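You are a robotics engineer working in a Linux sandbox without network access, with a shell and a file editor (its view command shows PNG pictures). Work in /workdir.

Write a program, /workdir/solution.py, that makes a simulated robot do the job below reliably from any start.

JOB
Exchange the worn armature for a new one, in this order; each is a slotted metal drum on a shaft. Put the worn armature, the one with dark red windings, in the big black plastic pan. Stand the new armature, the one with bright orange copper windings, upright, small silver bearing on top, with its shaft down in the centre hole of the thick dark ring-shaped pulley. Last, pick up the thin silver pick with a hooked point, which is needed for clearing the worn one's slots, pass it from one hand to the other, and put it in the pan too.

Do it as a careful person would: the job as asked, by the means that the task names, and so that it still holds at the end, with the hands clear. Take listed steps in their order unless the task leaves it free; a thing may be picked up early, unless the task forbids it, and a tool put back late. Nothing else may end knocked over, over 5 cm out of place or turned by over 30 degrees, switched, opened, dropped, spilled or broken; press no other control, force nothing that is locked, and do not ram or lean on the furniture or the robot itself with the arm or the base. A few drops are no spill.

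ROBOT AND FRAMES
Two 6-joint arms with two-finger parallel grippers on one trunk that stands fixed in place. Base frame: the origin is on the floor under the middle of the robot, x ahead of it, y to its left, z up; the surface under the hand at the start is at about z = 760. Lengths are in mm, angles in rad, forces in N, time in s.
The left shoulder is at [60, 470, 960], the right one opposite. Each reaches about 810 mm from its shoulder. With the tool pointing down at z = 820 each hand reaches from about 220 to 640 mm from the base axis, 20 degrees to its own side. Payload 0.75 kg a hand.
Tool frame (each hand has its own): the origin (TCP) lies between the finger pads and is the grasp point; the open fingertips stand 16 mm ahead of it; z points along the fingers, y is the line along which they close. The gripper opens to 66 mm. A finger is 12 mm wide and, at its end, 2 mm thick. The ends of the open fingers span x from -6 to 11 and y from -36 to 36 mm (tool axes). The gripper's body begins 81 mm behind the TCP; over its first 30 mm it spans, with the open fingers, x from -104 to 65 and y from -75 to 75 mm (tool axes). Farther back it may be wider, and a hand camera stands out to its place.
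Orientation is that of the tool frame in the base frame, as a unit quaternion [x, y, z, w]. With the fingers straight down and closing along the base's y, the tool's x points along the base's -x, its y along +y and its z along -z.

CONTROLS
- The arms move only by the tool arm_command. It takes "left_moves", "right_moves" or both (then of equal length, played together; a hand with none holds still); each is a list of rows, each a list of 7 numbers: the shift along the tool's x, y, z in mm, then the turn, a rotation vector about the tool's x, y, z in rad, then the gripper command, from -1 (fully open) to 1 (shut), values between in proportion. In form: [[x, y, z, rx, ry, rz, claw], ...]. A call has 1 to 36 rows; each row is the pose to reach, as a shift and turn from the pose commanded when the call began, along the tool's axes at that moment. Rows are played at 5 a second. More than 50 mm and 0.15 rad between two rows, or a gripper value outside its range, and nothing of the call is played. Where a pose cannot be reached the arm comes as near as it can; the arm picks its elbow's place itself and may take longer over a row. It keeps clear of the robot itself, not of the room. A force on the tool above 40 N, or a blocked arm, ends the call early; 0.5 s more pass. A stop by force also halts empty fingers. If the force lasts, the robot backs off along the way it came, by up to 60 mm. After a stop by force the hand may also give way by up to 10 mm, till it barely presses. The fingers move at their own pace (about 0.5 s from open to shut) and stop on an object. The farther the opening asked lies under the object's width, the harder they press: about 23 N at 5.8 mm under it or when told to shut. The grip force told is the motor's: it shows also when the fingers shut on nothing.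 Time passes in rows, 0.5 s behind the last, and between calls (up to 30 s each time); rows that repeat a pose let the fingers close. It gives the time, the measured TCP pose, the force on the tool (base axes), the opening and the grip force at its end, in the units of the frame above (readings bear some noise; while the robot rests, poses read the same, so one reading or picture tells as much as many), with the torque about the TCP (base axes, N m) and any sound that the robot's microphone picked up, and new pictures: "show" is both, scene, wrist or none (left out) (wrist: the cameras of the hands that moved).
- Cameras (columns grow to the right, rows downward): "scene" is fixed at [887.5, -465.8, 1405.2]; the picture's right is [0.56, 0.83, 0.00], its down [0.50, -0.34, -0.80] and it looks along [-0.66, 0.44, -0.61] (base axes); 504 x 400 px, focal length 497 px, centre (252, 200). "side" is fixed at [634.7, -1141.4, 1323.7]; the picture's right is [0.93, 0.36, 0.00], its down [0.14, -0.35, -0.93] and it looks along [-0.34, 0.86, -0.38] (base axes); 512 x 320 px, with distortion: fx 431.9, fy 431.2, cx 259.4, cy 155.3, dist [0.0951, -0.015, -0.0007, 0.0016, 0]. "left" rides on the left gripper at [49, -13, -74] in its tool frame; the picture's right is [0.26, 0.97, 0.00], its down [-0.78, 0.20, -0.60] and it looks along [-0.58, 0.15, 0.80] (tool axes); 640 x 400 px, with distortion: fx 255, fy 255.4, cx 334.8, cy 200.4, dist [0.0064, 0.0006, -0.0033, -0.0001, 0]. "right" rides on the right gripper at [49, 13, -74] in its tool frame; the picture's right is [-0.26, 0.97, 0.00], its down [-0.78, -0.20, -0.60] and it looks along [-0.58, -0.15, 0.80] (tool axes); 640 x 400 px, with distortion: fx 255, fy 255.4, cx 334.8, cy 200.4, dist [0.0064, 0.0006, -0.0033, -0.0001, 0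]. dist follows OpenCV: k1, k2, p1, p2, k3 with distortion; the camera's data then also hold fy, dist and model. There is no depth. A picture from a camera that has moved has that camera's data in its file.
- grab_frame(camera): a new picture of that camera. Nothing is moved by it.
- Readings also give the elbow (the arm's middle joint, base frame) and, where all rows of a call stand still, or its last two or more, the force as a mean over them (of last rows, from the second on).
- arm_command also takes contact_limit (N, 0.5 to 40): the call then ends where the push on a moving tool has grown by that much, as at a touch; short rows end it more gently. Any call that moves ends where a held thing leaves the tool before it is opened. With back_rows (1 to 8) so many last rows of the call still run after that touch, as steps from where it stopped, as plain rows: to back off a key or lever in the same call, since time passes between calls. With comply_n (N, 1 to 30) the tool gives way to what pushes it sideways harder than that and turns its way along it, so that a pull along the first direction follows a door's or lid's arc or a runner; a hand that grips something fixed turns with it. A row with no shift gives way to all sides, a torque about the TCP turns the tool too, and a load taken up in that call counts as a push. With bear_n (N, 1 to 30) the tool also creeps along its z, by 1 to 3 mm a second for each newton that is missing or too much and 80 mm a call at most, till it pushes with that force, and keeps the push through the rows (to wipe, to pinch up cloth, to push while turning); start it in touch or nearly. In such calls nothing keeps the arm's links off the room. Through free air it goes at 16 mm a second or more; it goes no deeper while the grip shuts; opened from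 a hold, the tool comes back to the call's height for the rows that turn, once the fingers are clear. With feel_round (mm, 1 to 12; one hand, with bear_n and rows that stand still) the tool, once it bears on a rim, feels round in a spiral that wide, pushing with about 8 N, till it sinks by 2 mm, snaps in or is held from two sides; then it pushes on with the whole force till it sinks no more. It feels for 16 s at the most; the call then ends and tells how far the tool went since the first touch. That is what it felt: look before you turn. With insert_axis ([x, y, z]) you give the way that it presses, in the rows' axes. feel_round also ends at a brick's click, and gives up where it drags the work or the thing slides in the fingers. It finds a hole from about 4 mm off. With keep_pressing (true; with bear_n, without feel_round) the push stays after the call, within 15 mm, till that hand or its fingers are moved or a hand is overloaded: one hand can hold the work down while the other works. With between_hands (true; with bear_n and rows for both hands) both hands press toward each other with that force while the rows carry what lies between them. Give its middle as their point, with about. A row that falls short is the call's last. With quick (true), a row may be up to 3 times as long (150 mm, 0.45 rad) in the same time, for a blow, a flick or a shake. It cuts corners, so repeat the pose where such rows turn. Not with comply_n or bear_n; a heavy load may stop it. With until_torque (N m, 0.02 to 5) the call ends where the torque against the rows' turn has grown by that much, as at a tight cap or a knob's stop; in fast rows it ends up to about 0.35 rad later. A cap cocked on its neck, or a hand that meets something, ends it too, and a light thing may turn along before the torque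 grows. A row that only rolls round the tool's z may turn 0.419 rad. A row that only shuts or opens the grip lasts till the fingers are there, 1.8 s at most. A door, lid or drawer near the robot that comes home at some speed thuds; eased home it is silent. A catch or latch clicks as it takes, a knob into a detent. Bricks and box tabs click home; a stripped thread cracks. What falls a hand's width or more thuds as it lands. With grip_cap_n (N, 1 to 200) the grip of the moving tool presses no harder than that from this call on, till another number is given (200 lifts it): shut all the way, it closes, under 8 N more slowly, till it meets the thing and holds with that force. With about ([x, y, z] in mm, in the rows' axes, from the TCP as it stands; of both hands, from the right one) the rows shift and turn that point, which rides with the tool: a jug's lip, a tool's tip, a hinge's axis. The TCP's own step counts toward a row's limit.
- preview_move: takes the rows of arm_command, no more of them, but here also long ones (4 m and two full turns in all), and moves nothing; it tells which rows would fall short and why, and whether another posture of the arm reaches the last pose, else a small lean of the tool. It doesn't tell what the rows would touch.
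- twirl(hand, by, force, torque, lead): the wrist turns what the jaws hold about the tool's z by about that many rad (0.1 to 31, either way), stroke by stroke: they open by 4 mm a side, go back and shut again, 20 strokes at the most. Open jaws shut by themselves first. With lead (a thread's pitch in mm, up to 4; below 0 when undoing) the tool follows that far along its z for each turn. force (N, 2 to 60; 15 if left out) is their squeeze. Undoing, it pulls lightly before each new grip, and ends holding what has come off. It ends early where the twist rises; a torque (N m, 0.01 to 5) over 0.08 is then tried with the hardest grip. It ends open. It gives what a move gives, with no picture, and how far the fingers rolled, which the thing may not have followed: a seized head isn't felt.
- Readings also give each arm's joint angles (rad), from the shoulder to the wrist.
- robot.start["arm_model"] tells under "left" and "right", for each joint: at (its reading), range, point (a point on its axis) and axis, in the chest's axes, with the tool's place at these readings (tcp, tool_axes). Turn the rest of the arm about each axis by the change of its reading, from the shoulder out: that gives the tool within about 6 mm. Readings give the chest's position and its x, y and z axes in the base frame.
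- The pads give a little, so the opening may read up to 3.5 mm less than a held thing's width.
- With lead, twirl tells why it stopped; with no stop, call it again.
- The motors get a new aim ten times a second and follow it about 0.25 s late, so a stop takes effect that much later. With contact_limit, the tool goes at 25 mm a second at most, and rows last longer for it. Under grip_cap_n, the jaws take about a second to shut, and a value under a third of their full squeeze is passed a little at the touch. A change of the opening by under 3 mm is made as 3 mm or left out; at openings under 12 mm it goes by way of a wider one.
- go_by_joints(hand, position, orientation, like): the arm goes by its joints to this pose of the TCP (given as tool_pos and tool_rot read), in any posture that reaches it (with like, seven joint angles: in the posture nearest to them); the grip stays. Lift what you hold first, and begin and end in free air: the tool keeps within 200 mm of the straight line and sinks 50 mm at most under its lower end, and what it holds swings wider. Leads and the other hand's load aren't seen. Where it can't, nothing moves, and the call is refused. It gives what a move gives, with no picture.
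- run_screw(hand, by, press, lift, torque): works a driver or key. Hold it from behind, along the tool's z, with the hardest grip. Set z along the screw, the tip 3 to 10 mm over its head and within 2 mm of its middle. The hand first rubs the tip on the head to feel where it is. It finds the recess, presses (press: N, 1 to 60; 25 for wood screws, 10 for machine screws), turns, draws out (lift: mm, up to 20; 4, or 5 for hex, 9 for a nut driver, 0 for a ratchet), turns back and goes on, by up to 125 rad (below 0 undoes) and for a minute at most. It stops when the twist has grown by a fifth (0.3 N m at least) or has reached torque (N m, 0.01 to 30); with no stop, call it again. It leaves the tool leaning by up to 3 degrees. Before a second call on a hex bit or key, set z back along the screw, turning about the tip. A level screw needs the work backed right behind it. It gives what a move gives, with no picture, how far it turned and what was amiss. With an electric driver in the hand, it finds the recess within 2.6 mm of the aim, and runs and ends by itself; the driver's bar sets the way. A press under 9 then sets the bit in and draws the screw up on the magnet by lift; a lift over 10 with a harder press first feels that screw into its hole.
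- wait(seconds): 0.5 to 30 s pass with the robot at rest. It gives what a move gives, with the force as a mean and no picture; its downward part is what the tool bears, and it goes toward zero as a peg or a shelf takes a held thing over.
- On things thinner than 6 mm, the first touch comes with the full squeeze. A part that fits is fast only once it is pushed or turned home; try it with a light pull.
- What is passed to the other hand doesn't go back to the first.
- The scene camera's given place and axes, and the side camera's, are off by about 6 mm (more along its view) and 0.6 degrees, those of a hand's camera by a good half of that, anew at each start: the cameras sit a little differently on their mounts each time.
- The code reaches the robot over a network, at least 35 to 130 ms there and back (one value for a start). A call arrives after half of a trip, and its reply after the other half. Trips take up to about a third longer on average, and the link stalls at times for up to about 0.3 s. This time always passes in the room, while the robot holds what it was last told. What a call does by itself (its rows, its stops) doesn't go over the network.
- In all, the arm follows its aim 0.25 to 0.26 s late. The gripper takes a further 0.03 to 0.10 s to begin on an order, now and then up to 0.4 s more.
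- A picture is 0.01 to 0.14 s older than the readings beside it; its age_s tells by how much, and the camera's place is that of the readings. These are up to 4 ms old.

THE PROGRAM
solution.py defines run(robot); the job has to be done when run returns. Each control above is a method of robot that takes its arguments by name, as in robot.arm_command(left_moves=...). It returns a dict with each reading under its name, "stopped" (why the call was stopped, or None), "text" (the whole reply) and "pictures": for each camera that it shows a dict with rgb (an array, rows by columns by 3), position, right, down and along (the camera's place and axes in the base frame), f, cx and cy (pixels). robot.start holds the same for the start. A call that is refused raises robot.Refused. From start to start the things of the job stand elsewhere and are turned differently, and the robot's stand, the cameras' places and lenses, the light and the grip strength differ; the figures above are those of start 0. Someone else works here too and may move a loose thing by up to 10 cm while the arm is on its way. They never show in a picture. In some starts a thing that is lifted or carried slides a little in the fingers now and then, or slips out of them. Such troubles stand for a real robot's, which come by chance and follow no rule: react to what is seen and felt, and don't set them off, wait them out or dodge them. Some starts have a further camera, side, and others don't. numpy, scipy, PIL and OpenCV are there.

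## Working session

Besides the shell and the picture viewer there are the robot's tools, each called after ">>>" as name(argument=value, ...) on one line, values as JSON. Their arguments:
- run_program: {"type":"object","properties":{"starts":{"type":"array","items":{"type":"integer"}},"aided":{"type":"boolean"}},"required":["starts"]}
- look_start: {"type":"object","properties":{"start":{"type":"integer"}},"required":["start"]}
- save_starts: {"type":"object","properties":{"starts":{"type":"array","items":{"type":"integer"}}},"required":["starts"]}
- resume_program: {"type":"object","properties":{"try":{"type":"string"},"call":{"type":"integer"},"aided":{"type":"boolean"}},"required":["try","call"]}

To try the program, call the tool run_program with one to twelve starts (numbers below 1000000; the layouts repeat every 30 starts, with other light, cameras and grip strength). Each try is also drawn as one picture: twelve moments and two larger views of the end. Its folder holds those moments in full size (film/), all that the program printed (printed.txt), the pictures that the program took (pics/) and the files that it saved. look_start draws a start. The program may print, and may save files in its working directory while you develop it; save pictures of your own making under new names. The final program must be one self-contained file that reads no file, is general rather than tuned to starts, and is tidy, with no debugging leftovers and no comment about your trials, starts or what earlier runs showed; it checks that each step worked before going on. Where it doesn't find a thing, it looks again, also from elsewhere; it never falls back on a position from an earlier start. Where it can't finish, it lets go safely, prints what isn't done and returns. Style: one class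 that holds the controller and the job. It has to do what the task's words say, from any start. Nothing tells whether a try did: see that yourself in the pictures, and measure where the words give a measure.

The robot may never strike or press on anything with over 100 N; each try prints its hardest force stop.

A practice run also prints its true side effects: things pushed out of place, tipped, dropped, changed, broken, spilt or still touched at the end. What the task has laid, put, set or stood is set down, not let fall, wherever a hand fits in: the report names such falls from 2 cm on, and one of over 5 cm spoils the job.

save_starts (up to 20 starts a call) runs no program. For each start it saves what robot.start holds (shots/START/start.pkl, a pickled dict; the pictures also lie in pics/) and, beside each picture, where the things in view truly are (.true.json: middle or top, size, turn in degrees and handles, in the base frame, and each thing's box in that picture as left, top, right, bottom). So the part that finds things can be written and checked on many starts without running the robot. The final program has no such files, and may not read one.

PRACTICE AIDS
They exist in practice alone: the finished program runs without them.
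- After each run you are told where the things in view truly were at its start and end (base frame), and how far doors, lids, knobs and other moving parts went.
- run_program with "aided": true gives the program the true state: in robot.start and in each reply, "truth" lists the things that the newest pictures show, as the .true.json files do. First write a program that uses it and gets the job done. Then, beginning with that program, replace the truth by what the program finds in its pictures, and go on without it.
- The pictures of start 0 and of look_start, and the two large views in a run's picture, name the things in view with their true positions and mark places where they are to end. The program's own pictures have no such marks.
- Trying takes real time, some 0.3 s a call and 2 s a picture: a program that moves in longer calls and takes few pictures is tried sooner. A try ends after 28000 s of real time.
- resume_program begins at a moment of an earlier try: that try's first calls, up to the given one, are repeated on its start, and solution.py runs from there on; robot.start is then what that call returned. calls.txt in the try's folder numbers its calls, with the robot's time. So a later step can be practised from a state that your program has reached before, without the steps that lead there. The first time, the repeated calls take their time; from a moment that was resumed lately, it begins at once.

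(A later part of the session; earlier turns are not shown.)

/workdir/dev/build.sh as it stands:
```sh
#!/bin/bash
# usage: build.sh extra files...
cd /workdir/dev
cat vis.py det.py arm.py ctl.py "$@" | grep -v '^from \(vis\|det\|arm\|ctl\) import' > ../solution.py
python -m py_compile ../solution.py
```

>>> run_program(starts=[510,511,512,513,514,515,516,517,518,519,520,521])

```text
start 510: the program ran to its end; ended at 228 s after 118 calls; force stops 0; side effects: none; picture: runs/050_start510/film.png
truly, at the start (base frame, mm): armature middle [409.0, -88.0, 815.0], turned 0.0 degrees; drain pan middle [332.0, -273.0, 789.0], turned 74.0 degrees; new armature middle [329.0, 314.0, 815.0], turned -54.0 degrees; pulley bore top [420.0, 50.0, 763.0], turned -90.0 degrees; hook pick middle [310.0, -19.0, 764.0], turned 41.0 degrees; armature bearing middle [409.0, -88.0, 859.0], turned to -0.0 degrees (shut 0.0, open 360.0); scorched slot wedge middle [381.0, -108.0, 829.0], turned 0.0 degrees; scorched slot wedge middle [376.0, -77.0, 829.0], turned 0.0 degrees; slot wedge middle [381.0, -68.0, 814.0], turned 0.0 degrees; slot wedge middle [389.0, -60.0, 814.0], turned 0.0 degrees; slot wedge middle [398.0, -55.0, 814.0], turned 0.0 degrees; new armature bearing middle [329.0, 314.0, 859.0], turned to -0.0 degrees (shut 0.0, open 360.0); pulley middle [420.0, 50.0, 778.0], turned -90.0 degrees; pulley bearing middle [420.0, 50.0, 781.0], turned to -0.0 degrees (shut 0.0, open 360.0); compressor shaft middle [576.0, 204.0, 878.0], turned to -0.0 degrees (shut 0.0, open 360.0); extension bar middle [614.0, -56.0, 770.0], turned -164.0 degrees
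truly, at the end (base frame, mm): armature middle [336.0, -239.0, 801.0], turned -22.0 degrees; drain pan middle [334.0, -271.0, 789.0], turned 74.0 degrees; new armature middle [419.0, 50.0, 818.0], turned -74.0 degrees; pulley bore top [420.0, 50.0, 763.0], turned -90.0 degrees; hook pick middle [310.0, -325.0, 771.0], turned 151.0 degrees; slot wedge middle [337.0, -264.0, 825.0], turned -22.0 degrees; slot wedge middle [327.0, -259.0, 828.0], turned -22.0 degrees; slot wedge middle [346.0, -267.0, 820.0], turned -22.0 degrees; slot wedge middle [319.0, -252.0, 828.0], turned -22.0 degrees; scorched slot wedge middle [320.0, -235.0, 834.0], turned -22.0 degrees; armature bearing middle [359.0, -211.0, 827.0], turned to 3.4 degrees (shut 0.0, open 360.0); scorched slot wedge middle [315.0, -212.0, 814.0], turned -22.0 degrees; slot wedge middle [318.0, -213.0, 788.0], turned -22.0 degrees; compressor shaft middle [576.0, 204.0, 878.0], turned to -0.0 degrees (shut 0.0, open 360.0); compressor middle [580.0, 211.0, 820.0], turned -90.0 degrees; new armature bearing middle [419.0, 50.0, 862.0], turned to -0.1 degrees (shut 0.0, open 360.0)
truly, parts that move: armature bearing turns from 0 (shut) to 360 (open) degrees: -0 at the start, -0 to 3.4 on the way, 3.4 at the end; new armature bearing turns from 0 (shut) to 360 (open) degrees: -0 at the start, -0.1 to -0 on the way, -0.1 at the end; pulley bearing turns from 0 (shut) to 360 (open) degrees: -0 at the start, -0 to -0 on the way, 0 at the end; compressor shaft turns from 0 (shut) to 360 (open) degrees: -0 at the start, -0 to -0 on the way, -0 at the end; long nose pliers handle turns from 0 (shut) to 32 (open) degrees: 0 at the start, 0 to 0 on the way, 0 at the end
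Done.

start 511: the program ran to its end; ended at 247 s after 130 calls; force stops 0; side effects: none; picture: runs/050_start511/film.png
truly, at the start (base frame, mm): armature middle [423.0, -33.0, 815.0], turned 0.0 degrees; drain pan middle [287.0, -233.0, 789.0], turned -100.0 degrees; new armature middle [357.0, 238.0, 815.0], turned -99.0 degrees; pulley bore top [420.0, 100.0, 763.0], turned -90.0 degrees; hook pick middle [295.0, -32.0, 764.0], turned -128.0 degrees; new armature bearing middle [357.0, 238.0, 859.0], turned to -0.0 degrees (shut 0.0, open 360.0); armature bearing middle [423.0, -33.0, 859.0], turned to -0.0 degrees (shut 0.0, open 360.0); scorched slot wedge middle [395.0, -53.0, 829.0], turned 0.0 degrees; scorched slot wedge middle [390.0, -22.0, 829.0], turned 0.0 degrees; slot wedge middle [395.0, -13.0, 814.0], turned 0.0 degrees; pulley middle [420.0, 100.0, 778.0], turned -90.0 degrees; pulley bearing middle [420.0, 100.0, 781.0], turned to -0.0 degrees (shut 0.0, open 360.0); compressor shaft middle [576.0, 254.0, 878.0], turned to -0.0 degrees (shut 0.0, open 360.0); socket wrench middle [534.0, 150.0, 768.0], turned 4.0 degrees; compressor middle [580.0, 261.0, 820.0], turned -90.0 degrees; cold chisel middle [629.0, 184.0, 770.0], turned 1.0 degrees
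truly, at the end (base frame, mm): armature middle [287.0, -198.0, 801.0], turned -22.0 degrees; drain pan middle [287.0, -233.0, 789.0], turned -100.0 degrees; new armature middle [422.0, 102.0, 818.0], turned -174.0 degrees; hook pick middle [283.0, -281.0, 768.0], turned 4.0 degrees; armature bearing middle [309.0, -170.0, 827.0], turned to 0.0 degrees (shut 0.0, open 360.0); compressor shaft middle [576.0, 254.0, 878.0], turned to -0.0 degrees (shut 0.0, open 360.0); compressor middle [580.0, 261.0, 820.0], turned -90.0 degrees; new armature bearing middle [422.0, 102.0, 862.0], turned to 0.0 degrees (shut 0.0, open 360.0); pulley middle [420.0, 100.0, 778.0], turned -90.0 degrees; pulley bearing middle [420.0, 100.0, 781.0], turned to -0.0 degrees (shut 0.0, open 360.0); socket wrench middle [534.0, 150.0, 768.0], turned 4.0 degrees
truly, parts that move: new armature bearing turns from 0 (shut) to 360 (open) degrees: -0 at the start, -0 to -0 on the way, 0 at the end; armature bearing turns from 0 (shut) to 360 (open) degrees: -0 at the start, -0 to -0 on the way, 0 at the end; pulley bearing turns from 0 (shut) to 360 (open) degrees: -0 at the start, -0 to -0 on the way, -0 at the end; compressor shaft turns from 0 (shut) to 360 (open) degrees: -0 at the start, -0 to -0 on the way, -0 at the end; puller tip slides from -50 (shut) to 20 (open) mm: -0 at the start, -0 to -0 on the way, -0 at the end; long nose pliers handle turns from 0 (shut) to 32 (open) degrees: 0 at the start, 0 to 0 on the way, 0 at the end
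The new armature is no longer where it was.
Done.

start 512: the program ran to its end; ended at 276 s after 143 calls; force stops 0; side effects: none; picture: runs/050_start512/film.png
truly, at the start (base frame, mm): armature middle [438.0, -172.0, 815.0], turned 28.0 degrees; drain pan middle [374.0, -364.0, 789.0], turned -12.0 degrees; new armature middle [337.0, 91.0, 815.0], turned 83.0 degrees; pulley bore top [470.0, -50.0, 763.0], turned -90.0 degrees; hook pick middle [331.0, -94.0, 764.0], turned -139.0 degrees; new armature bearing middle [337.0, 91.0, 859.0], turned to 0.0 degrees (shut 0.0, open 360.0); pulley middle [470.0, -50.0, 778.0], turned -90.0 degrees; pulley bearing middle [470.0, -50.0, 781.0], turned to -0.0 degrees (shut 0.0, open 360.0); armature bearing middle [438.0, -172.0, 859.0], turned to -0.0 degrees (shut 0.0, open 360.0); slot wedge middle [422.0, -141.0, 814.0], turned 28.0 degrees; slot wedge middle [432.0, -138.0, 814.0], turned 28.0 degrees; slot wedge middle [413.0, -148.0, 814.0], turned 28.0 degrees; slot wedge middle [407.0, -157.0, 814.0], turned 28.0 degrees; scorched slot wedge middle [404.0, -178.0, 829.0], turned 28.0 degrees; scorched slot wedge middle [423.0, -203.0, 829.0], turned 28.0 degrees; compressor shaft middle [626.0, 104.0, 878.0], turned to -0.0 degrees (shut 0.0, open 360.0)
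truly, at the end (base frame, mm): armature middle [397.0, -372.0, 801.0], turned 14.0 degrees; drain pan middle [378.0, -364.0, 789.0], turned -12.0 degrees; new armature middle [472.0, -50.0, 818.0], turned 145.0 degrees; hook pick middle [315.0, -360.0, 772.0], turned -91.0 degrees; slot wedge middle [380.0, -387.0, 827.0], turned 14.0 degrees; scorched slot wedge middle [397.0, -393.0, 832.0], turned 14.0 degrees; slot wedge middle [376.0, -377.0, 828.0], turned 14.0 degrees; scorched slot wedge middle [386.0, -364.0, 836.0], turned 14.0 degrees; slot wedge middle [375.0, -357.0, 823.0], turned 14.0 degrees; slot wedge middle [378.0, -348.0, 816.0], turned 14.0 degrees; armature bearing middle [432.0, -363.0, 828.0], turned to 0.0 degrees (shut 0.0, open 360.0); slot wedge middle [382.0, -342.0, 809.0], turned 14.0 degrees; slot wedge middle [388.0, -339.0, 800.0], turned 14.0 degrees; slot wedge middle [395.0, -339.0, 792.0], turned 14.0 degrees
truly, parts that move: new armature bearing turns from 0 (shut) to 360 (open) degrees: 0 at the start, 0 to 0 on the way, -0 at the end; pulley bearing turns from 0 (shut) to 360 (open) degrees: -0 at the start, -0 to -0 on the way, 0 at the end; armature bearing turns from 0 (shut) to 360 (open) degrees: -0 at the start, -0 to -0 on the way, 0 at the end; compressor shaft turns from 0 (shut) to 360 (open) degrees: -0 at the start, -0 to -0 on the way, -0 at the end; long nose pliers handle turns from 0 (shut) to 32 (open) degrees: 0 at the start, 0 to 0 on the way, 0 at the end
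The new armature is no longer where it was.
Done.

start 513: the program ran to its end; ended at 217 s after 122 calls; force stops 0; side effects: none; picture: runs/050_start513/film.png
truly, at the start (base frame, mm): armature middle [503.0, -97.0, 815.0], turned 54.0 degrees; drain pan middle [408.0, -324.0, 789.0], turned 149.0 degrees; new armature middle [366.0, 290.0, 815.0], turned -51.0 degrees; pulley bore top [470.0, 50.0, 763.0], turned -90.0 degrees; hook pick middle [318.0, 79.0, 764.0], turned -71.0 degrees; armature bearing middle [503.0, -97.0, 859.0], turned to -0.0 degrees (shut 0.0, open 360.0); new armature bearing middle [366.0, 290.0, 859.0], turned to -0.0 degrees (shut 0.0, open 360.0); pulley middle [470.0, 50.0, 778.0], turned -90.0 degrees; pulley bearing middle [470.0, 50.0, 781.0], turned to -0.0 degrees (shut 0.0, open 360.0); compressor shaft middle [626.0, 204.0, 878.0], turned to -0.0 degrees (shut 0.0, open 360.0); socket wrench middle [584.0, 100.0, 768.0], turned 4.0 degrees; compressor middle [630.0, 211.0, 820.0], turned -90.0 degrees
truly, at the end (base frame, mm): armature middle [424.0, -344.0, 801.0], turned 44.0 degrees; drain pan middle [408.0, -324.0, 789.0], turned 149.0 degrees; new armature middle [470.0, 50.0, 818.0], turned -42.0 degrees; hook pick middle [356.0, -288.0, 768.0], turned 61.0 degrees; armature bearing middle [460.0, -342.0, 827.0], turned to 0.0 degrees (shut 0.0, open 360.0); slot wedge middle [425.0, -310.0, 796.0], turned 44.0 degrees; compressor shaft middle [626.0, 204.0, 878.0], turned to -0.0 degrees (shut 0.0, open 360.0); compressor middle [630.0, 211.0, 820.0], turned -90.0 degrees; new armature bearing middle [470.0, 50.0, 862.0], turned to -0.2 degrees (shut 0.0, open 360.0)
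truly, parts that move: armature bearing turns from 0 (shut) to 360 (open) degrees: -0 at the start, -0 to -0 on the way, 0 at the end; new armature bearing turns from 0 (shut) to 360 (open) degrees: -0 at the start, -0.2 to -0 on the way, -0.2 at the end; pulley bearing turns from 0 (shut) to 360 (open) degrees: -0 at the start, -0 to -0 on the way, 0 at the end; compressor shaft turns from 0 (shut) to 360 (open) degrees: -0 at the start, -0 to -0 on the way, -0 at the end; long nose pliers handle turns from 0 (shut) to 32 (open) degrees: 0 at the start, 0 to 0 on the way, 0 at the end; puller tip slides from -50 (shut) to 20 (open) mm: -0 at the start, -0 to -0 on the way, -0 at the end
Done.

start 514: the program ran to its end; ended at 245 s after 135 calls; force stops 0; side effects: none; picture: runs/050_start514/film.png
truly, at the start (base frame, mm): armature middle [437.0, -55.0, 815.0], turned 2.0 degrees; drain pan middle [344.0, -217.0, 789.0], turned 16.0 degrees; new armature middle [361.0, 243.0, 815.0], turned 6.0 degrees; pulley bore top [420.0, 100.0, 763.0], turned -90.0 degrees; hook pick middle [250.0, 6.0, 764.0], turned -94.0 degrees; armature bearing middle [437.0, -55.0, 859.0], turned to -0.0 degrees (shut 0.0, open 360.0); scorched slot wedge middle [410.0, -76.0, 829.0], turned 2.0 degrees; scorched slot wedge middle [404.0, -46.0, 829.0], turned 2.0 degrees; new armature bearing middle [361.0, 243.0, 859.0], turned to -0.0 degrees (shut 0.0, open 360.0); pulley middle [420.0, 100.0, 778.0], turned -90.0 degrees; pulley bearing middle [420.0, 100.0, 781.0], turned to -0.0 degrees (shut 0.0, open 360.0); compressor shaft middle [576.0, 254.0, 878.0], turned to -0.0 degrees (shut 0.0, open 360.0); screwdriver middle [670.0, -151.0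, 778.0], turned 17.0 degrees; socket wrench middle [534.0, 150.0, 768.0], turned 4.0 degrees; extension bar middle [614.0, -6.0, 770.0], turned -164.0 degrees; compressor middle [580.0, 261.0, 820.0], turned -90.0 degrees
truly, at the end (base frame, mm): armature middle [363.0, -210.0, 801.0], turned -21.0 degrees; drain pan middle [346.0, -216.0, 789.0], turned 16.0 degrees; new armature middle [421.0, 101.0, 818.0], turned -3.0 degrees; pulley bore top [420.0, 100.0, 763.0], turned -90.0 degrees; hook pick middle [285.0, -229.0, 768.0], turned -74.0 degrees; slot wedge middle [364.0, -235.0, 825.0], turned -21.0 degrees; slot wedge middle [355.0, -231.0, 828.0], turned -21.0 degrees; slot wedge middle [373.0, -238.0, 820.0], turned -21.0 degrees; slot wedge middle [346.0, -224.0, 828.0], turned -21.0 degrees; scorched slot wedge middle [347.0, -207.0, 834.0], turned -21.0 degrees; armature bearing middle [386.0, -183.0, 828.0], turned to -0.0 degrees (shut 0.0, open 360.0); scorched slot wedge middle [342.0, -183.0, 814.0], turned -21.0 degrees; slot wedge middle [338.0, -188.0, 796.0], turned -21.0 degrees; compressor shaft middle [576.0, 254.0, 878.0], turned to -0.0 degrees (shut 0.0, open 360.0); slot wedge middle [344.0, -185.0, 788.0], turned -21.0 degrees; compressor middle [580.0, 261.0, 820.0], turned -90.0 degrees
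truly, parts that move: armature bearing turns from 0 (shut) to 360 (open) degrees: -0 at the start, -0 to -0 on the way, -0 at the end; new armature bearing turns from 0 (shut) to 360 (open) degrees: -0 at the start, -0 to -0 on the way, -0 at the end; pulley bearing turns from 0 (shut) to 360 (open) degrees: -0 at the start, -0 to -0 on the way, -0 at the end; compressor shaft turns from 0 (shut) to 360 (open) degrees: -0 at the start, -0 to -0 on the way, -0 at the end; long nose pliers handle turns from 0 (shut) to 32 (open) degrees: 0 at the start, 0 to 0 on the way, 0 at the end
Done.

start 515: the program ran to its end; ended at 234 s after 117 calls; force stops 0; side effects: none; picture: runs/050_start515/film.png
truly, at the start (base frame, mm): armature middle [428.0, -242.0, 815.0], turned -179.0 degrees; drain pan middle [339.0, -415.0, 789.0], turned -153.0 degrees; new armature middle [414.0, 25.0, 815.0], turned -8.0 degrees; pulley bore top [420.0, -100.0, 763.0], turned -90.0 degrees; hook pick middle [291.0, -86.0, 764.0], turned 153.0 degrees; new armature bearing middle [414.0, 25.0, 859.0], turned to 0.0 degrees (shut 0.0, open 360.0); pulley middle [420.0, -100.0, 778.0], turned -90.0 degrees; pulley bearing middle [420.0, -100.0, 781.0], turned to -0.0 degrees (shut 0.0, open 360.0); slot wedge middle [407.0, -215.0, 814.0], turned -179.0 degrees; slot wedge middle [400.0, -222.0, 814.0], turned -179.0 degrees; armature bearing middle [428.0, -242.0, 859.0], turned to -0.0 degrees (shut 0.0, open 360.0); slot wedge middle [395.0, -232.0, 814.0], turned -179.0 degrees; compressor shaft middle [576.0, 54.0, 878.0], turned to -0.0 degrees (shut 0.0, open 360.0); socket wrench middle [534.0, -50.0, 768.0], turned 4.0 degrees; compressor middle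 [580.0, 61.0, 820.0], turned -90.0 degrees; cold chisel middle [629.0, -17.0, 770.0], turned 1.0 degrees
truly, at the end (base frame, mm): armature middle [307.0, -427.0, 801.0], turned -160.0 degrees; drain pan middle [340.0, -414.0, 789.0], turned -153.0 degrees; new armature middle [420.0, -99.0, 818.0], turned -90.0 degrees; pulley bore top [420.0, -100.0, 763.0], turned -90.0 degrees; hook pick middle [375.0, -395.0, 771.0], turned 99.0 degrees; scorched slot wedge middle [307.0, -417.0, 836.0], turned -160.0 degrees; scorched slot wedge middle [330.0, -437.0, 829.0], turned -160.0 degrees; slot wedge middle [323.0, -412.0, 828.0], turned -160.0 degrees; armature bearing middle [290.0, -459.0, 827.0], turned to -0.0 degrees (shut 0.0, open 360.0); slot wedge middle [303.0, -403.0, 825.0], turned -160.0 degrees; slot wedge middle [294.0, -402.0, 820.0], turned -160.0 degrees; new armature bearing middle [420.0, -99.0, 862.0], turned to -0.0 degrees (shut 0.0, open 360.0); screwdriver middle [670.0, -351.0, 778.0], turned 17.0 degrees; pulley middle [420.0, -100.0, 778.0], turned -90.0 degrees; pulley bearing middle [420.0, -100.0, 781.0], turned to 0.0 degrees (shut 0.0, open 360.0); wire scrap middle [545.0, -166.0, 766.0], turned -82.0 degrees
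truly, parts that move: new armature bearing turns from 0 (shut) to 360 (open) degrees: 0 at the start, 0 to 0 on the way, -0 at the end; pulley bearing turns from 0 (shut) to 360 (open) degrees: -0 at the start, -0 to -0 on the way, 0 at the end; armature bearing turns from 0 (shut) to 360 (open) degrees: -0 at the start, -0 to -0 on the way, -0 at the end; compressor shaft turns from 0 (shut) to 360 (open) degrees: -0 at the start, -0 to -0 on the way, -0 at the end; puller tip slides from -50 (shut) to 20 (open) mm: -0 at the start, -0 to -0 on the way, -0 at the end; long nose pliers handle turns from 0 (shut) to 32 (open) degrees: 0 at the start, 0 to 0 on the way, 0 at the end
Done.

start 516: the program ran to its end; ended at 164 s after 100 calls; force stops 0; side effects: none; picture: runs/050_start516/film.png
truly, at the start (base frame, mm): armature middle [409.0, -60.0, 815.0], turned -78.0 degrees; drain pan middle [424.0, -275.0, 789.0], turned 117.0 degrees; new armature middle [419.0, 224.0, 815.0], turned 125.0 degrees; pulley bore top [470.0, 50.0, 763.0], turned -90.0 degrees; hook pick middle [289.0, -85.0, 764.0], turned 156.0 degrees; new armature bearing middle [419.0, 224.0, 859.0], turned to 0.0 degrees (shut 0.0, open 360.0); scorched slot wedge middle [412.0, -26.0, 829.0], turned -78.0 degrees; armature bearing middle [409.0, -60.0, 859.0], turned to -0.0 degrees (shut 0.0, open 360.0); scorched slot wedge middle [383.0, -37.0, 829.0], turned -78.0 degrees; slot wedge middle [402.0, -26.0, 814.0], turned -78.0 degrees; slot wedge middle [391.0, -30.0, 814.0], turned -78.0 degrees; slot wedge middle [377.0, -46.0, 814.0], turned -78.0 degrees; pulley middle [470.0, 50.0, 778.0], turned -90.0 degrees; pulley bearing middle [470.0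, 50.0, 781.0], turned to -0.0 degrees (shut 0.0, open 360.0); compressor shaft middle [626.0, 204.0, 878.0], turned to -0.0 degrees (shut 0.0, open 360.0); socket wrench middle [584.0, 100.0, 768.0], turned 4.0 degrees
truly, at the end (base frame, mm): armature middle [407.0, -257.0, 801.0], turned -26.0 degrees; drain pan middle [424.0, -275.0, 789.0], turned 117.0 degrees; new armature middle [471.0, 48.0, 818.0], turned 113.0 degrees; pulley bore top [470.0, 50.0, 763.0], turned -90.0 degrees; hook pick middle [289.0, -85.0, 764.0], turned 156.0 degrees; slot wedge middle [395.0, -277.0, 827.0], turned -26.0 degrees; slot wedge middle [386.0, -274.0, 823.0], turned -26.0 degrees; slot wedge middle [379.0, -269.0, 816.0], turned -26.0 degrees; scorched slot wedge middle [373.0, -245.0, 809.0], turned -26.0 degrees; armature bearing middle [408.0, -222.0, 828.0], turned to 0.0 degrees (shut 0.0, open 360.0); scorched slot wedge middle [388.0, -228.0, 787.0], turned -26.0 degrees
truly, parts that move: new armature bearing turns from 0 (shut) to 360 (open) degrees: 0 at the start, 0 to 0 on the way, -0 at the end; armature bearing turns from 0 (shut) to 360 (open) degrees: -0 at the start, -0 to -0 on the way, 0 at the end; pulley bearing turns from 0 (shut) to 360 (open) degrees: -0 at the start, -0 to -0 on the way, 0 at the end; compressor shaft turns from 0 (shut) to 360 (open) degrees: -0 at the start, -0 to -0 on the way, -0 at the end
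Stopped: the pick was not found. Not done: passing the pick from hand to hand and putting it in the pan.

start 517: the program ran to its end; ended at 237 s after 130 calls; force stops 0; side effects: none; picture: runs/050_start517/film.png
truly, at the start (base frame, mm): armature middle [382.0, -10.0, 815.0], turned -101.0 degrees; drain pan middle [342.0, -192.0, 789.0], turned 23.0 degrees; new armature middle [435.0, 275.0, 815.0], turned -32.0 degrees; pulley bore top [420.0, 100.0, 763.0], turned -90.0 degrees; hook pick middle [265.0, 29.0, 764.0], turned -166.0 degrees; armature bearing middle [382.0, -10.0, 859.0], turned to -0.0 degrees (shut 0.0, open 360.0); new armature bearing middle [435.0, 275.0, 859.0], turned to -0.0 degrees (shut 0.0, open 360.0); slot wedge middle [351.0, -25.0, 814.0], turned -101.0 degrees; scorched slot wedge middle [367.0, 21.0, 829.0], turned -101.0 degrees; scorched slot wedge middle [399.0, 20.0, 829.0], turned -101.0 degrees; slot wedge middle [378.0, 24.0, 814.0], turned -101.0 degrees; slot wedge middle [388.0, 24.0, 814.0], turned -101.0 degrees; compressor shaft middle [576.0, 254.0, 878.0], turned to -0.0 degrees (shut 0.0, open 360.0); pulley middle [420.0, 100.0, 778.0], turned -90.0 degrees; pulley bearing middle [420.0, 100.0, 781.0], turned to -0.0 degrees (shut 0.0, open 360.0); compressor middle [580.0, 261.0, 820.0], turned -90.0 degrees
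truly, at the end (base frame, mm): armature middle [365.0, -182.0, 801.0], turned -96.0 degrees; drain pan middle [342.0, -192.0, 789.0], turned 23.0 degrees; new armature middle [418.0, 103.0, 818.0], turned -50.0 degrees; pulley bore top [420.0, 100.0, 763.0], turned -90.0 degrees; hook pick middle [286.0, -200.0, 772.0], turned 109.0 degrees; slot wedge middle [362.0, -206.0, 825.0], turned -96.0 degrees; slot wedge middle [371.0, -210.0, 820.0], turned -96.0 degrees; slot wedge middle [353.0, -200.0, 828.0], turned -96.0 degrees; slot wedge middle [346.0, -193.0, 828.0], turned -96.0 degrees; slot wedge middle [340.0, -184.0, 825.0], turned -96.0 degrees; armature bearing middle [391.0, -157.0, 827.0], turned to -0.0 degrees (shut 0.0, open 360.0); slot wedge middle [339.0, -160.0, 805.0], turned -96.0 degrees; compressor shaft middle [576.0, 254.0, 878.0], turned to -0.0 degrees (shut 0.0, open 360.0); slot wedge middle [343.0, -156.0, 796.0], turned -96.0 degrees; scorched slot wedge middle [359.0, -145.0, 797.0], turned -96.0 degrees; scorched slot wedge middle [384.0, -156.0, 782.0], turned -96.0 degrees
truly, parts that move: armature bearing turns from 0 (shut) to 360 (open) degrees: -0 at the start, -0 to -0 on the way, -0 at the end; new armature bearing turns from 0 (shut) to 360 (open) degrees: -0 at the start, -0 to -0 on the way, -0 at the end; compressor shaft turns from 0 (shut) to 360 (open) degrees: -0 at the start, -0 to -0 on the way, -0 at the end; pulley bearing turns from 0 (shut) to 360 (open) degrees: -0 at the start, -0 to -0 on the way, 0 at the end; long nose pliers handle turns from 0 (shut) to 32 (open) degrees: 0 at the start, 0 to 0 on the way, 0 at the end
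Done.

start 518: the program ran to its end; ended at 244 s after 130 calls; force stops 0; side effects: none; picture: runs/050_start518/film.png
truly, at the start (base frame, mm): armature middle [510.0, -165.0, 815.0], turned 4.0 degrees; drain pan middle [469.0, -396.0, 789.0], turned 91.0 degrees; new armature middle [393.0, 147.0, 815.0], turned 131.0 degrees; pulley bore top [470.0, -50.0, 763.0], turned -90.0 degrees; hook pick middle [327.0, -40.0, 764.0], turned -19.0 degrees; new armature bearing middle [393.0, 147.0, 859.0], turned to -0.0 degrees (shut 0.0, open 360.0); armature bearing middle [510.0, -165.0, 859.0], turned to -0.0 degrees (shut 0.0, open 360.0); pulley middle [470.0, -50.0, 778.0], turned -90.0 degrees; pulley bearing middle [470.0, -50.0, 781.0], turned to -0.0 degrees (shut 0.0, open 360.0); compressor shaft middle [626.0, 104.0, 878.0], turned to -0.0 degrees (shut 0.0, open 360.0); socket wrench middle [584.0, 0.0, 768.0], turned 4.0 degrees; compressor middle [630.0, 111.0, 820.0], turned -90.0 degrees; screwdriver middle [720.0, -301.0, 778.0], turned 17.0 degrees
truly, at the end (base frame, mm): armature middle [498.0, -395.0, 801.0], turned 81.0 degrees; drain pan middle [469.0, -396.0, 789.0], turned 91.0 degrees; new armature middle [469.0, -50.0, 818.0], turned 70.0 degrees; hook pick middle [447.0, -426.0, 768.0], turned -60.0 degrees; slot wedge middle [476.0, -398.0, 828.0], turned 81.0 degrees; slot wedge middle [480.0, -408.0, 827.0], turned 81.0 degrees; slot wedge middle [474.0, -388.0, 826.0], turned 81.0 degrees; scorched slot wedge middle [497.0, -413.0, 833.0], turned 81.0 degrees; slot wedge middle [477.0, -370.0, 814.0], turned 81.0 degrees; slot wedge middle [482.0, -364.0, 806.0], turned 81.0 degrees; scorched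 slot wedge middle [517.0, -424.0, 812.0], turned 81.0 degrees; armature bearing middle [531.0, -383.0, 828.0], turned to -0.1 degrees (shut 0.0, open 360.0); screwdriver middle [720.0, -301.0, 778.0], turned 17.0 degrees; new armature bearing middle [469.0, -50.0, 862.0], turned to 0.1 degrees (shut 0.0, open 360.0)
truly, parts that move: new armature bearing turns from 0 (shut) to 360 (open) degrees: -0 at the start, -0 to 0.1 on the way, 0.1 at the end; armature bearing turns from 0 (shut) to 360 (open) degrees: -0 at the start, -0.1 to -0 on the way, -0.1 at the end; pulley bearing turns from 0 (shut) to 360 (open) degrees: -0 at the start, -0 to -0 on the way, 0 at the end; compressor shaft turns from 0 (shut) to 360 (open) degrees: -0 at the start, -0 to -0 on the way, -0 at the end; long nose pliers handle turns from 0 (shut) to 32 (open) degrees: 0 at the start, 0 to 0 on the way, 0 at the end; puller tip slides from -50 (shut) to 20 (open) mm: -0 at the start, -0 to -0 on the way, -0 at the end
Done.

start 519: the program ran to its end; ended at 232 s after 125 calls; force stops 0; side effects: none; picture: runs/050_start519/film.png
truly, at the start (base frame, mm): armature middle [371.0, -228.0, 815.0], turned 169.0 degrees; drain pan middle [350.0, -419.0, 789.0], turned 12.0 degrees; new armature middle [459.0, 141.0, 815.0], turned 134.0 degrees; pulley bore top [470.0, -50.0, 763.0], turned -90.0 degrees; hook pick middle [287.0, 19.0, 764.0], turned -103.0 degrees; armature bearing middle [371.0, -228.0, 859.0], turned to -0.0 degrees (shut 0.0, open 360.0); new armature bearing middle [459.0, 141.0, 859.0], turned to -0.0 degrees (shut 0.0, open 360.0); scorched slot wedge middle [401.0, -245.0, 829.0], turned 169.0 degrees; scorched slot wedge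 middle [402.0, -213.0, 829.0], turned 169.0 degrees; slot wedge middle [347.0, -203.0, 814.0], turned 169.0 degrees; slot wedge middle [356.0, -197.0, 814.0], turned 169.0 degrees; slot wedge middle [367.0, -194.0, 814.0], turned 169.0 degrees; pulley middle [470.0, -50.0, 778.0], turned -90.0 degrees; pulley bearing middle [470.0, -50.0, 781.0], turned to -0.0 degrees (shut 0.0, open 360.0); compressor shaft middle [626.0, 104.0, 878.0], turned to -0.0 degrees (shut 0.0, open 360.0); socket wrench middle [584.0, 0.0, 768.0], turned 4.0 degrees
truly, at the end (base frame, mm): armature middle [365.0, -411.0, 801.0], turned 113.0 degrees; drain pan middle [355.0, -417.0, 789.0], turned 12.0 degrees; new armature middle [472.0, -50.0, 818.0], turned 148.0 degrees; hook pick middle [293.0, -426.0, 768.0], turned -76.0 degrees; slot wedge middle [344.0, -419.0, 828.0], turned 113.0 degrees; slot wedge middle [348.0, -429.0, 825.0], turned 113.0 degrees; slot wedge middle [343.0, -408.0, 828.0], turned 113.0 degrees; slot wedge middle [344.0, -397.0, 825.0], turned 113.0 degrees; armature bearing middle [400.0, -407.0, 827.0], turned to 0.0 degrees (shut 0.0, open 360.0); scorched slot wedge middle [383.0, -443.0, 805.0], turned 113.0 degrees; scorched slot wedge middle [396.0, -423.0, 784.0], turned 113.0 degrees
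truly, parts that move: armature bearing turns from 0 (shut) to 360 (open) degrees: -0 at the start, -0 to -0 on the way, 0 at the end; new armature bearing turns from 0 (shut) to 360 (open) degrees: -0 at the start, -0 to -0 on the way, -0 at the end; pulley bearing turns from 0 (shut) to 360 (open) degrees: -0 at the start, -0 to -0 on the way, 0 at the end; compressor shaft turns from 0 (shut) to 360 (open) degrees: -0 at the start, -0 to -0 on the way, -0 at the end; long nose pliers handle turns from 0 (shut) to 32 (open) degrees: 0 at the start, 0 to 0 on the way, 0 at the end
Done.

start 520: the program ran to its end; ended at 234 s after 131 calls; force stops 0; side effects: none; picture: runs/050_start520/film.png
truly, at the start (base frame, mm): armature middle [488.0, -74.0, 815.0], turned -1.0 degrees; drain pan middle [369.0, -271.0, 789.0], turned 79.0 degrees; new armature middle [368.0, 288.0, 815.0], turned 104.0 degrees; pulley bore top [470.0, 50.0, 763.0], turned -90.0 degrees; hook pick middle [342.0, -58.0, 764.0], turned 167.0 degrees; new armature bearing middle [368.0, 288.0, 859.0], turned to 0.0 degrees (shut 0.0, open 360.0); pulley middle [470.0, 50.0, 778.0], turned -90.0 degrees; pulley bearing middle [470.0, 50.0, 781.0], turned to -0.0 degrees (shut 0.0, open 360.0); scorched slot wedge middle [455.0, -63.0, 829.0], turned -1.0 degrees; armature bearing middle [488.0, -74.0, 859.0], turned to -0.0 degrees (shut 0.0, open 360.0); scorched slot wedge middle [460.0, -94.0, 829.0], turned -1.0 degrees; compressor shaft middle [626.0, 204.0, 878.0], turned to -0.0 degrees (shut 0.0, open 360.0); socket wrench middle [584.0, 100.0, 768.0], turned 4.0 degrees; compressor middle [630.0, 211.0, 820.0], turned -90.0 degrees; cold chisel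 middle [679.0, 133.0, 770.0], turned 1.0 degrees
truly, at the end (base frame, mm): armature middle [367.0, -242.0, 801.0], turned -21.0 degrees; drain pan middle [369.0, -271.0, 789.0], turned 79.0 degrees; new armature middle [470.0, 48.0, 818.0], turned 118.0 degrees; hook pick middle [364.0, -337.0, 772.0], turned 163.0 degrees; slot wedge middle [358.0, -262.0, 828.0], turned -21.0 degrees; slot wedge middle [368.0, -267.0, 825.0], turned -21.0 degrees; slot wedge middle [350.0, -255.0, 828.0], turned -21.0 degrees; scorched slot wedge middle [350.0, -238.0, 834.0], turned -21.0 degrees; scorched slot wedge middle [345.0, -215.0, 814.0], turned -21.0 degrees; armature bearing middle [389.0, -214.0, 827.0], turned to 4.0 degrees (shut 0.0, open 360.0); slot wedge middle [348.0, -216.0, 788.0], turned -21.0 degrees; compressor shaft middle [626.0, 204.0, 878.0], turned to -0.0 degrees (shut 0.0, open 360.0); compressor middle [630.0, 211.0, 820.0], turned -90.0 degrees; new armature bearing middle [470.0, 48.0, 862.0], turned to 0.0 degrees (shut 0.0, open 360.0)
truly, parts that move: new armature bearing turns from 0 (shut) to 360 (open) degrees: 0 at the start, 0 to 0 on the way, 0 at the end; pulley bearing turns from 0 (shut) to 360 (open) degrees: -0 at the start, -0 to -0 on the way, 0 at the end; armature bearing turns from 0 (shut) to 360 (open) degrees: -0 at the start, -0 to 4 on the way, 4 at the end; compressor shaft turns from 0 (shut) to 360 (open) degrees: -0 at the start, -0 to -0 on the way, -0 at the end; puller tip slides from -50 (shut) to 20 (open) mm: -0 at the start, -0 to -0 on the way, -0 at the end; long nose pliers handle turns from 0 (shut) to 32 (open) degrees: 0 at the start, 0 to 0 on the way, 0 at the end
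Done.

start 521: the program ran to its end; ended at 257 s after 140 calls; force stops 0; side effects: none; picture: runs/050_start521/film.png
truly, at the start (base frame, mm): armature middle [297.0, -144.0, 815.0], turned -5.0 degrees; drain pan middle [320.0, -358.0, 789.0], turned -119.0 degrees; new armature middle [359.0, 141.0, 815.0], turned -46.0 degrees; pulley bore top [420.0, 0.0, 763.0], turned -90.0 degrees; hook pick middle [254.0, -65.0, 764.0], turned -2.0 degrees; new armature bearing middle [359.0, 141.0, 859.0], turned to -0.0 degrees (shut 0.0, open 360.0); armature bearing middle [297.0, -144.0, 859.0], turned to -0.0 degrees (shut 0.0, open 360.0); pulley middle [420.0, 0.0, 778.0], turned -90.0 degrees; pulley bearing middle [420.0, 0.0, 781.0], turned to -0.0 degrees (shut 0.0, open 360.0); compressor shaft middle [576.0, 154.0, 878.0], turned to -0.0 degrees (shut 0.0, open 360.0); socket wrench middle [534.0, 50.0, 768.0], turned 4.0 degrees; compressor middle [580.0, 161.0, 820.0], turned -90.0 degrees; cold chisel middle [629.0, 83.0, 770.0], turned 1.0 degrees; screwdriver middle [670.0, -251.0, 778.0], turned 17.0 degrees; extension bar middle [614.0, -106.0, 770.0], turned -164.0 degrees; 8 mm spanner middle [661.0, 24.0, 767.0], turned 147.0 degrees
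truly, at the end (base frame, mm): armature middle [323.0, -337.0, 801.0], turned -7.0 degrees; drain pan middle [320.0, -358.0, 789.0], turned -119.0 degrees; new armature middle [422.0, -3.0, 818.0], turned -34.0 degrees; hook pick middle [286.0, -406.0, 768.0], turned -14.0 degrees; slot wedge middle [319.0, -358.0, 828.0], turned -7.0 degrees; slot wedge middle [329.0, -361.0, 825.0], turned -7.0 degrees; slot wedge middle [309.0, -354.0, 828.0], turned -7.0 degrees; scorched slot wedge middle [305.0, -337.0, 834.0], turned -7.0 degrees; armature bearing middle [337.0, -304.0, 827.0], turned to 13.4 degrees (shut 0.0, open 360.0); scorched slot wedge middle [295.0, -316.0, 814.0], turned -7.0 degrees; compressor shaft middle [576.0, 154.0, 878.0], turned to -0.0 degrees (shut 0.0, open 360.0); screwdriver middle [670.0, -251.0, 778.0], turned 17.0 degrees; compressor middle [580.0, 161.0, 820.0], turned -90.0 degrees
truly, parts that move: new armature bearing turns from 0 (shut) to 360 (open) degrees: -0 at the start, -0 to -0 on the way, -0 at the end; armature bearing turns from 0 (shut) to 360 (open) degrees: -0 at the start, -0 to 13.4 on the way, 13.4 at the end; pulley bearing turns from 0 (shut) to 360 (open) degrees: -0 at the start, -0 to -0 on the way, 0 at the end; compressor shaft turns from 0 (shut) to 360 (open) degrees: -0 at the start, -0 to -0 on the way, -0 at the end; long nose pliers handle turns from 0 (shut) to 32 (open) degrees: 0 at the start, 0 to 0 on the way, 0 at the end; puller tip slides from -50 (shut) to 20 (open) mm: -0 at the start, -0 to -0 on the way, -0 at the end
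The new armature slipped out of the fingers.
Done.
```

View /workdir/runs/050_start516/film.png

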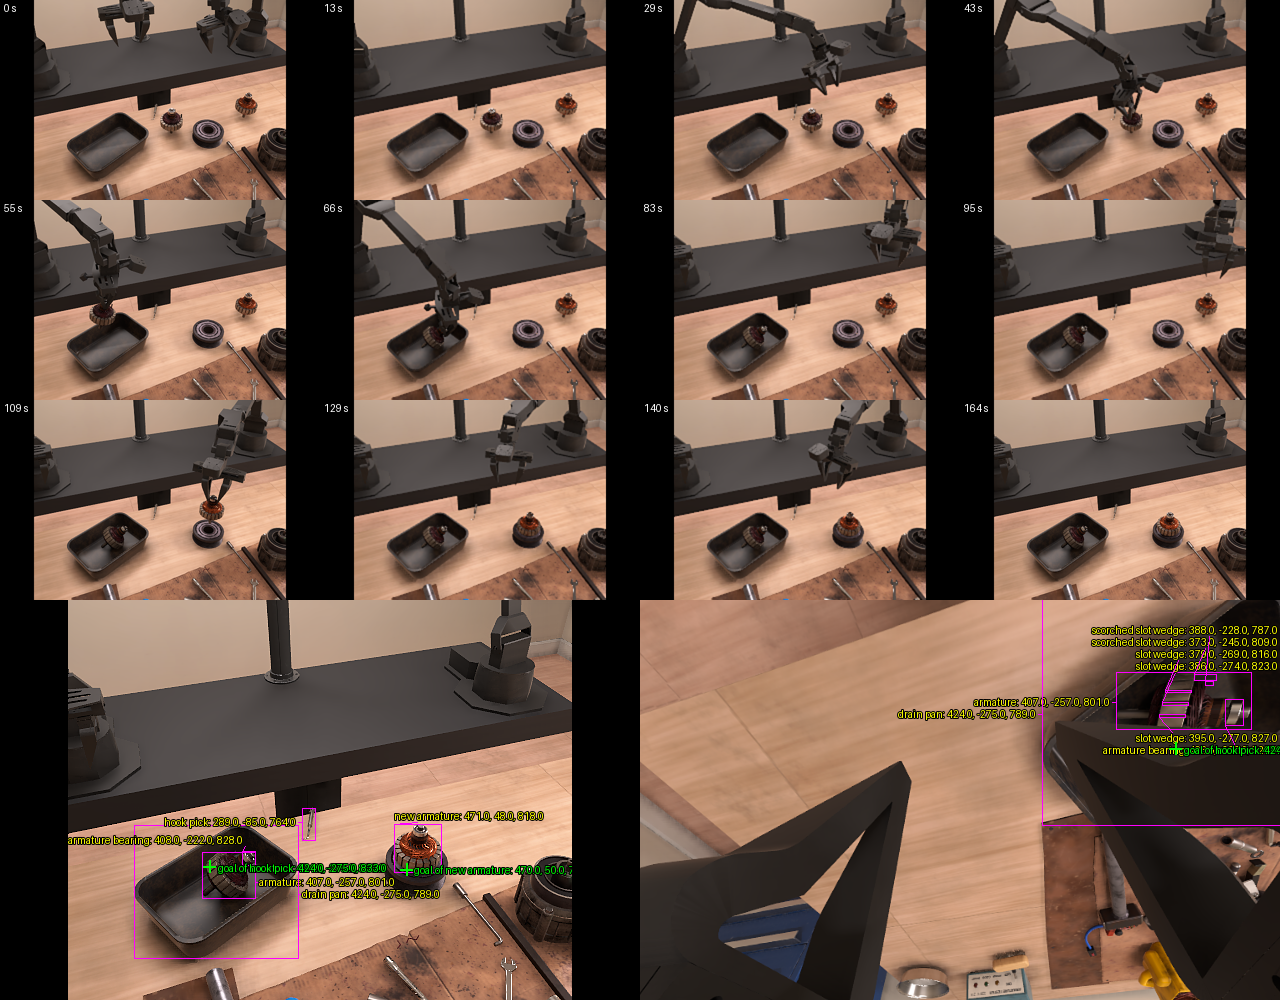

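```bash
cd /workdir/runs/050_start516 && ls pics | grep png | tr '\n' ' '; tail -30 calls.txt; cat pics/$(ls pics | grep json | tail -1)
```

```text
000_left.png 000_right.png 000_scene.png 000_side.png 001_scene.png 004_left.png 007_right.png 010_right.png 012_right.png 015_right.png 016_scene.png 018_right.png 021_right.png 023_right.png 025_right.png 029_right.png 034_right.png 037_scene.png 038_right.png 050_right.png 052_right.png 057_left.png 059_left.png 062_left.png 064_left.png 067_left.png 069_left.png 071_left.png 076_left.png 079_scene.png 080_left.png 083_left.png 097_left.png 100_left.png 101_scene.png 102_side.png 104_left.png 107_left.png 109_left.png 111_left.png 114_left.png 116_left.png 118_left.png 121_left.png 123_left.png 71 117.4 s arm_command
72 118.3 s arm_command
73 120.1 s arm_command
74 121.0 s arm_command
75 122.4 s arm_command
76 124.3 s arm_command
77 126.3 s arm_command
78 126.3 s grab_frame
79 128.6 s arm_command
80 128.6 s grab_frame
81 129.8 s grab_frame
82 130.5 s grab_frame
83 134.1 s arm_command
84 134.2 s grab_frame
85 140.1 s arm_command
86 140.1 s grab_frame
87 144.0 s arm_command
88 144.1 s grab_frame
89 147.3 s arm_command
90 147.3 s grab_frame
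91 149.9 s arm_command
92 150.0 s grab_frame
93 153.2 s arm_command
94 153.2 s grab_frame
95 156.6 s arm_command
96 156.7 s grab_frame
97 160.3 s arm_command
98 160.3 s grab_frame
99 163.7 s arm_command
100 163.8 s grab_frame
{"position": [281.0, 524.0, 1110.5], "right": [-0.3594, 0.9274, -0.1042], "down": [0.6939, 0.3403, 0.6346], "along": [0.6239, 0.1557, -0.7658], "f": 255.0, "cx": 334.8, "cy": 200.4, "fy": 255.4, "dist": [0.0064, 0.0006, -0.0033, -0.0001, 0], "model": "radial", "age_s": 0.042}
```

```bash
cd /workdir/runs/050_start516/pics && python - <<'E'
import cv2,numpy as np
fs=['100_left','104_left','107_left','109_left','111_left','114_left']
ims=[cv2.imread(f+'.png') for f in fs]
for f,i in zip(fs,ims): cv2.putText(i,f,(5,390),0,0.8,(0,255,255),2)
cv2.imwrite('/workdir/view/a.png',np.vstack([np.hstack(ims[k:k+2]) for k in (0,2,4)]))
E
ls /workdir/runs | grep -E "start(6|36|66|96|126|306)$"; grep -h "hook pick" /workdir/runs/050_start516/*.txt | head -3 | cut -c1-300
```

```text
009_start6
024_start36
026_start126
028_start306
```

View /workdir/view/a.png

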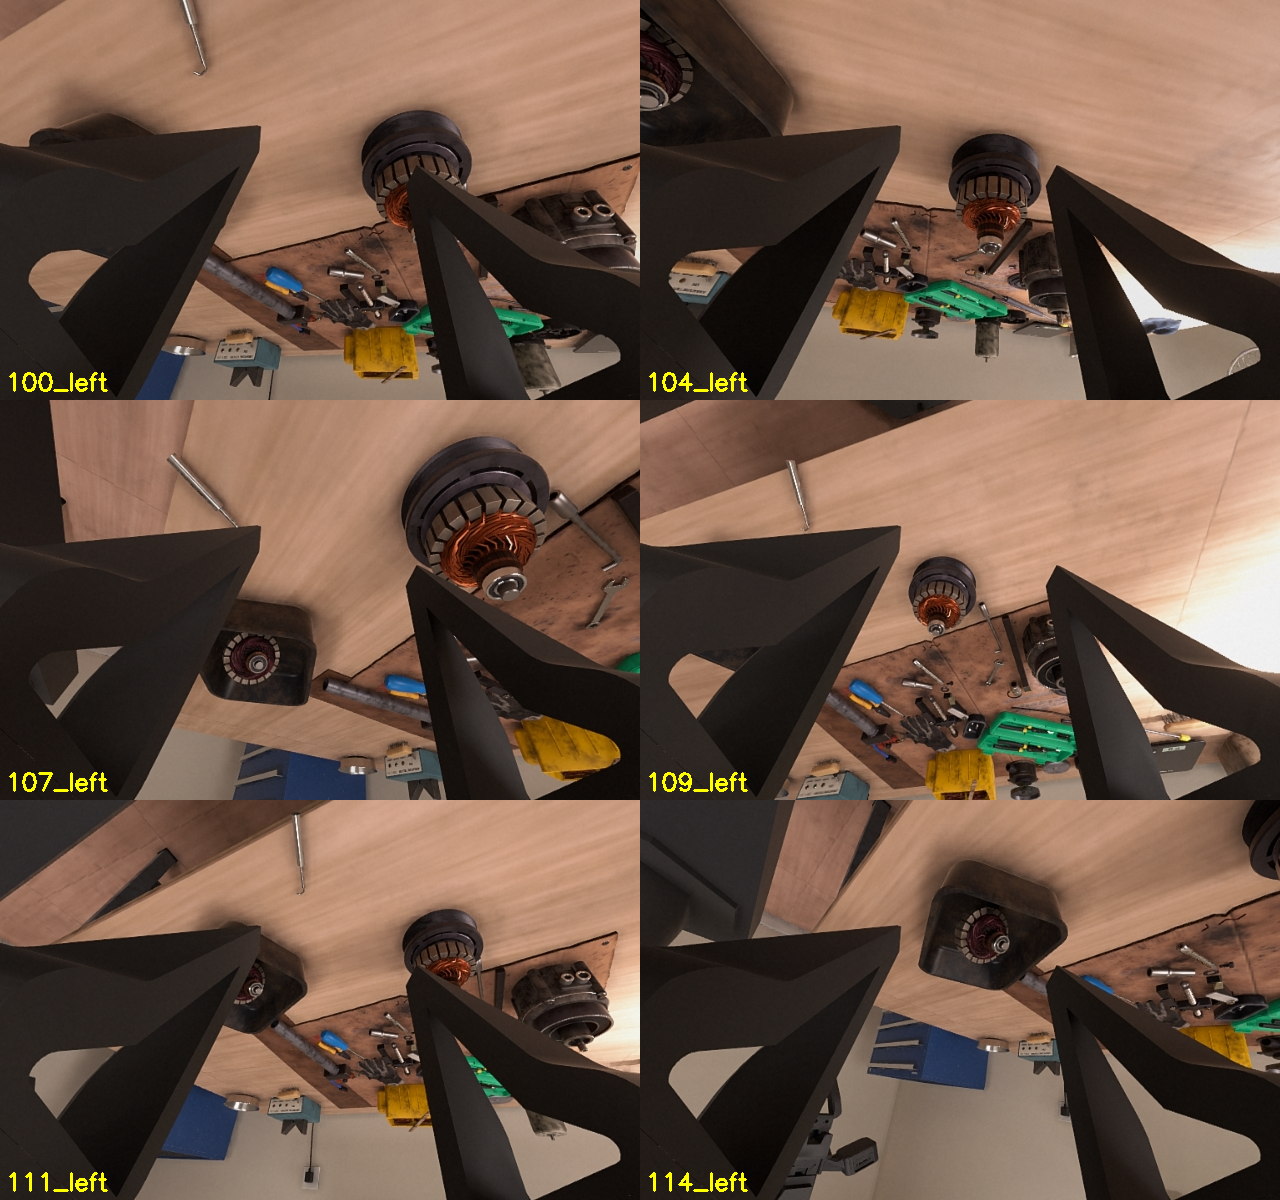

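```bash
cd /workdir/dev && ./build.sh job.py probe.py; for r in 009_start6 024_start36 026_start126 028_start306; do echo $r; grep -h "pick" ../runs/$r/trace.txt 2>/dev/null | grep spot | head -3 | cut -c1-140; done; cat sh.py; sed -n 1,40p t44.py
```

```text
009_start6
[76 t137] spot#27 l pick True [278.4 -66.7 763.5] tilt 0 az 158 (0.56) true [289 -85 764] tilt 0 yaw 156.0 off [-0.3  0.   0.3  5.8  3.6 -5.
[78 t141] spot#28 l pick True [277.6 -67.5 763.5] tilt 0 az 157 (f0.56) true [289 -85 764] tilt 0 yaw 156.0 off [-0.3  0.   0.3  5.8  3.6 -5
[81 t144] spot#29 l pick True [278.9 -68.3 763.5] tilt 0 az 157 (f0.54) true [289 -85 764] tilt 0 yaw 156.0 off [-0.3  0.   0.3  5.8  3.6 -5
024_start36
[88 t135] spot#28 l pick True [276.6 -69.1 763.5] tilt 0 az 156 (0.49) true [289 -85 764] tilt 0 yaw 156.0 off [-0.2  0.2  0.1  5.6  3.5 -5.
[90 t139] spot#29 l pick True [278.2 -70.1 763.5] tilt 0 az 157 (0.62) true [289 -85 764] tilt 0 yaw 156.0 off [-0.2  0.2  0.1  5.6  3.5 -5.
[92 t143] spot#30 l pick True [276.  -68.8 763.5] tilt 0 az 157 (f0.62) true [289 -85 764] tilt 0 yaw 156.0 off [-0.2  0.2  0.1  5.6  3.5 -5
026_start126
028_start306
import sys
from common import *
run=sorted(glob.glob('/workdir/runs/'+sys.argv[1]+'*'))[-1]
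fs=sorted(glob.glob(run+'/**/shot*.jpg',recursive=True))
sel=[]
for a in sys.argv[2:]:
    if '-' in a[1:]: lo,hi=a.split('-'); sel+=fs[int(lo)-1:int(hi)]
    else: sel.append(fs[int(a)-1 if int(a)>0 else int(a)])
ims=[rd(f) for f in sel or fs]
n=2 if len(ims)<=4 else 3 if len(ims)<=9 else 4
if n>2: ims=[cv2.resize(i,None,fx=2.4/n,fy=2.4/n,interpolation=cv2.INTER_AREA) for i in ims]
save('a',grid(ims,n)); print(run,len(fs))
import re,sys
from common import *
import ctl as V
np.set_printoptions(precision=1,suppress=True,sign=' ',linewidth=200)
out=[]
for r in sorted(glob.glob('/workdir/runs/02[24]_*')):
    L=open(r+'/trace.txt').read().split('\n'); looks=[]
    for l in L:
        m=re.search(r'\[(\d+) t.*spot#\d+ l pulley True \[(.*?)\].*true \[(.*?)\]',l)
        if m: looks.append((int(m[1]),np.array(m[2].split(),float),np.array(m[3].split(),float)))
        m=re.search(r'HELD#\d+ True.* c \[(.*?)\].*true \[(.*?)\]',l)
        if m: H=np.array(m[1].split(),float)-np.array(m[2].split(),float)
        if 'new_seated yes' in l: break
    n,est,true=looks[-1]
    u=true[:2]-[60,470]; u/=np.linalg.norm(u); B=np.array([[*u,0],[-u[1],u[0],0],[0,0,1]])
    cam,d=loadcam(V,r+'/cam%03d.pkl'%n)
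    f=V.refine(cam,'pulley',[(np.eye(3),np.r_[est[:2],760])],36,(20,20,12,.1,.1,.15))
    c=f.p+f.R@[0,0,30]; T=np.r_[true[:2],790]
    g=V.on_level(cam,V.project(cam,c),790)
    row=np.r_[(B@(est-T-H))[:2],B@(c-T-H),(B@(g-T-H))[:2],H[2],B@(c-cam.p)]
    out.append(row); print(r[-11:],row)
out=np.array(out); print(out.mean(0),out.std(0))
```

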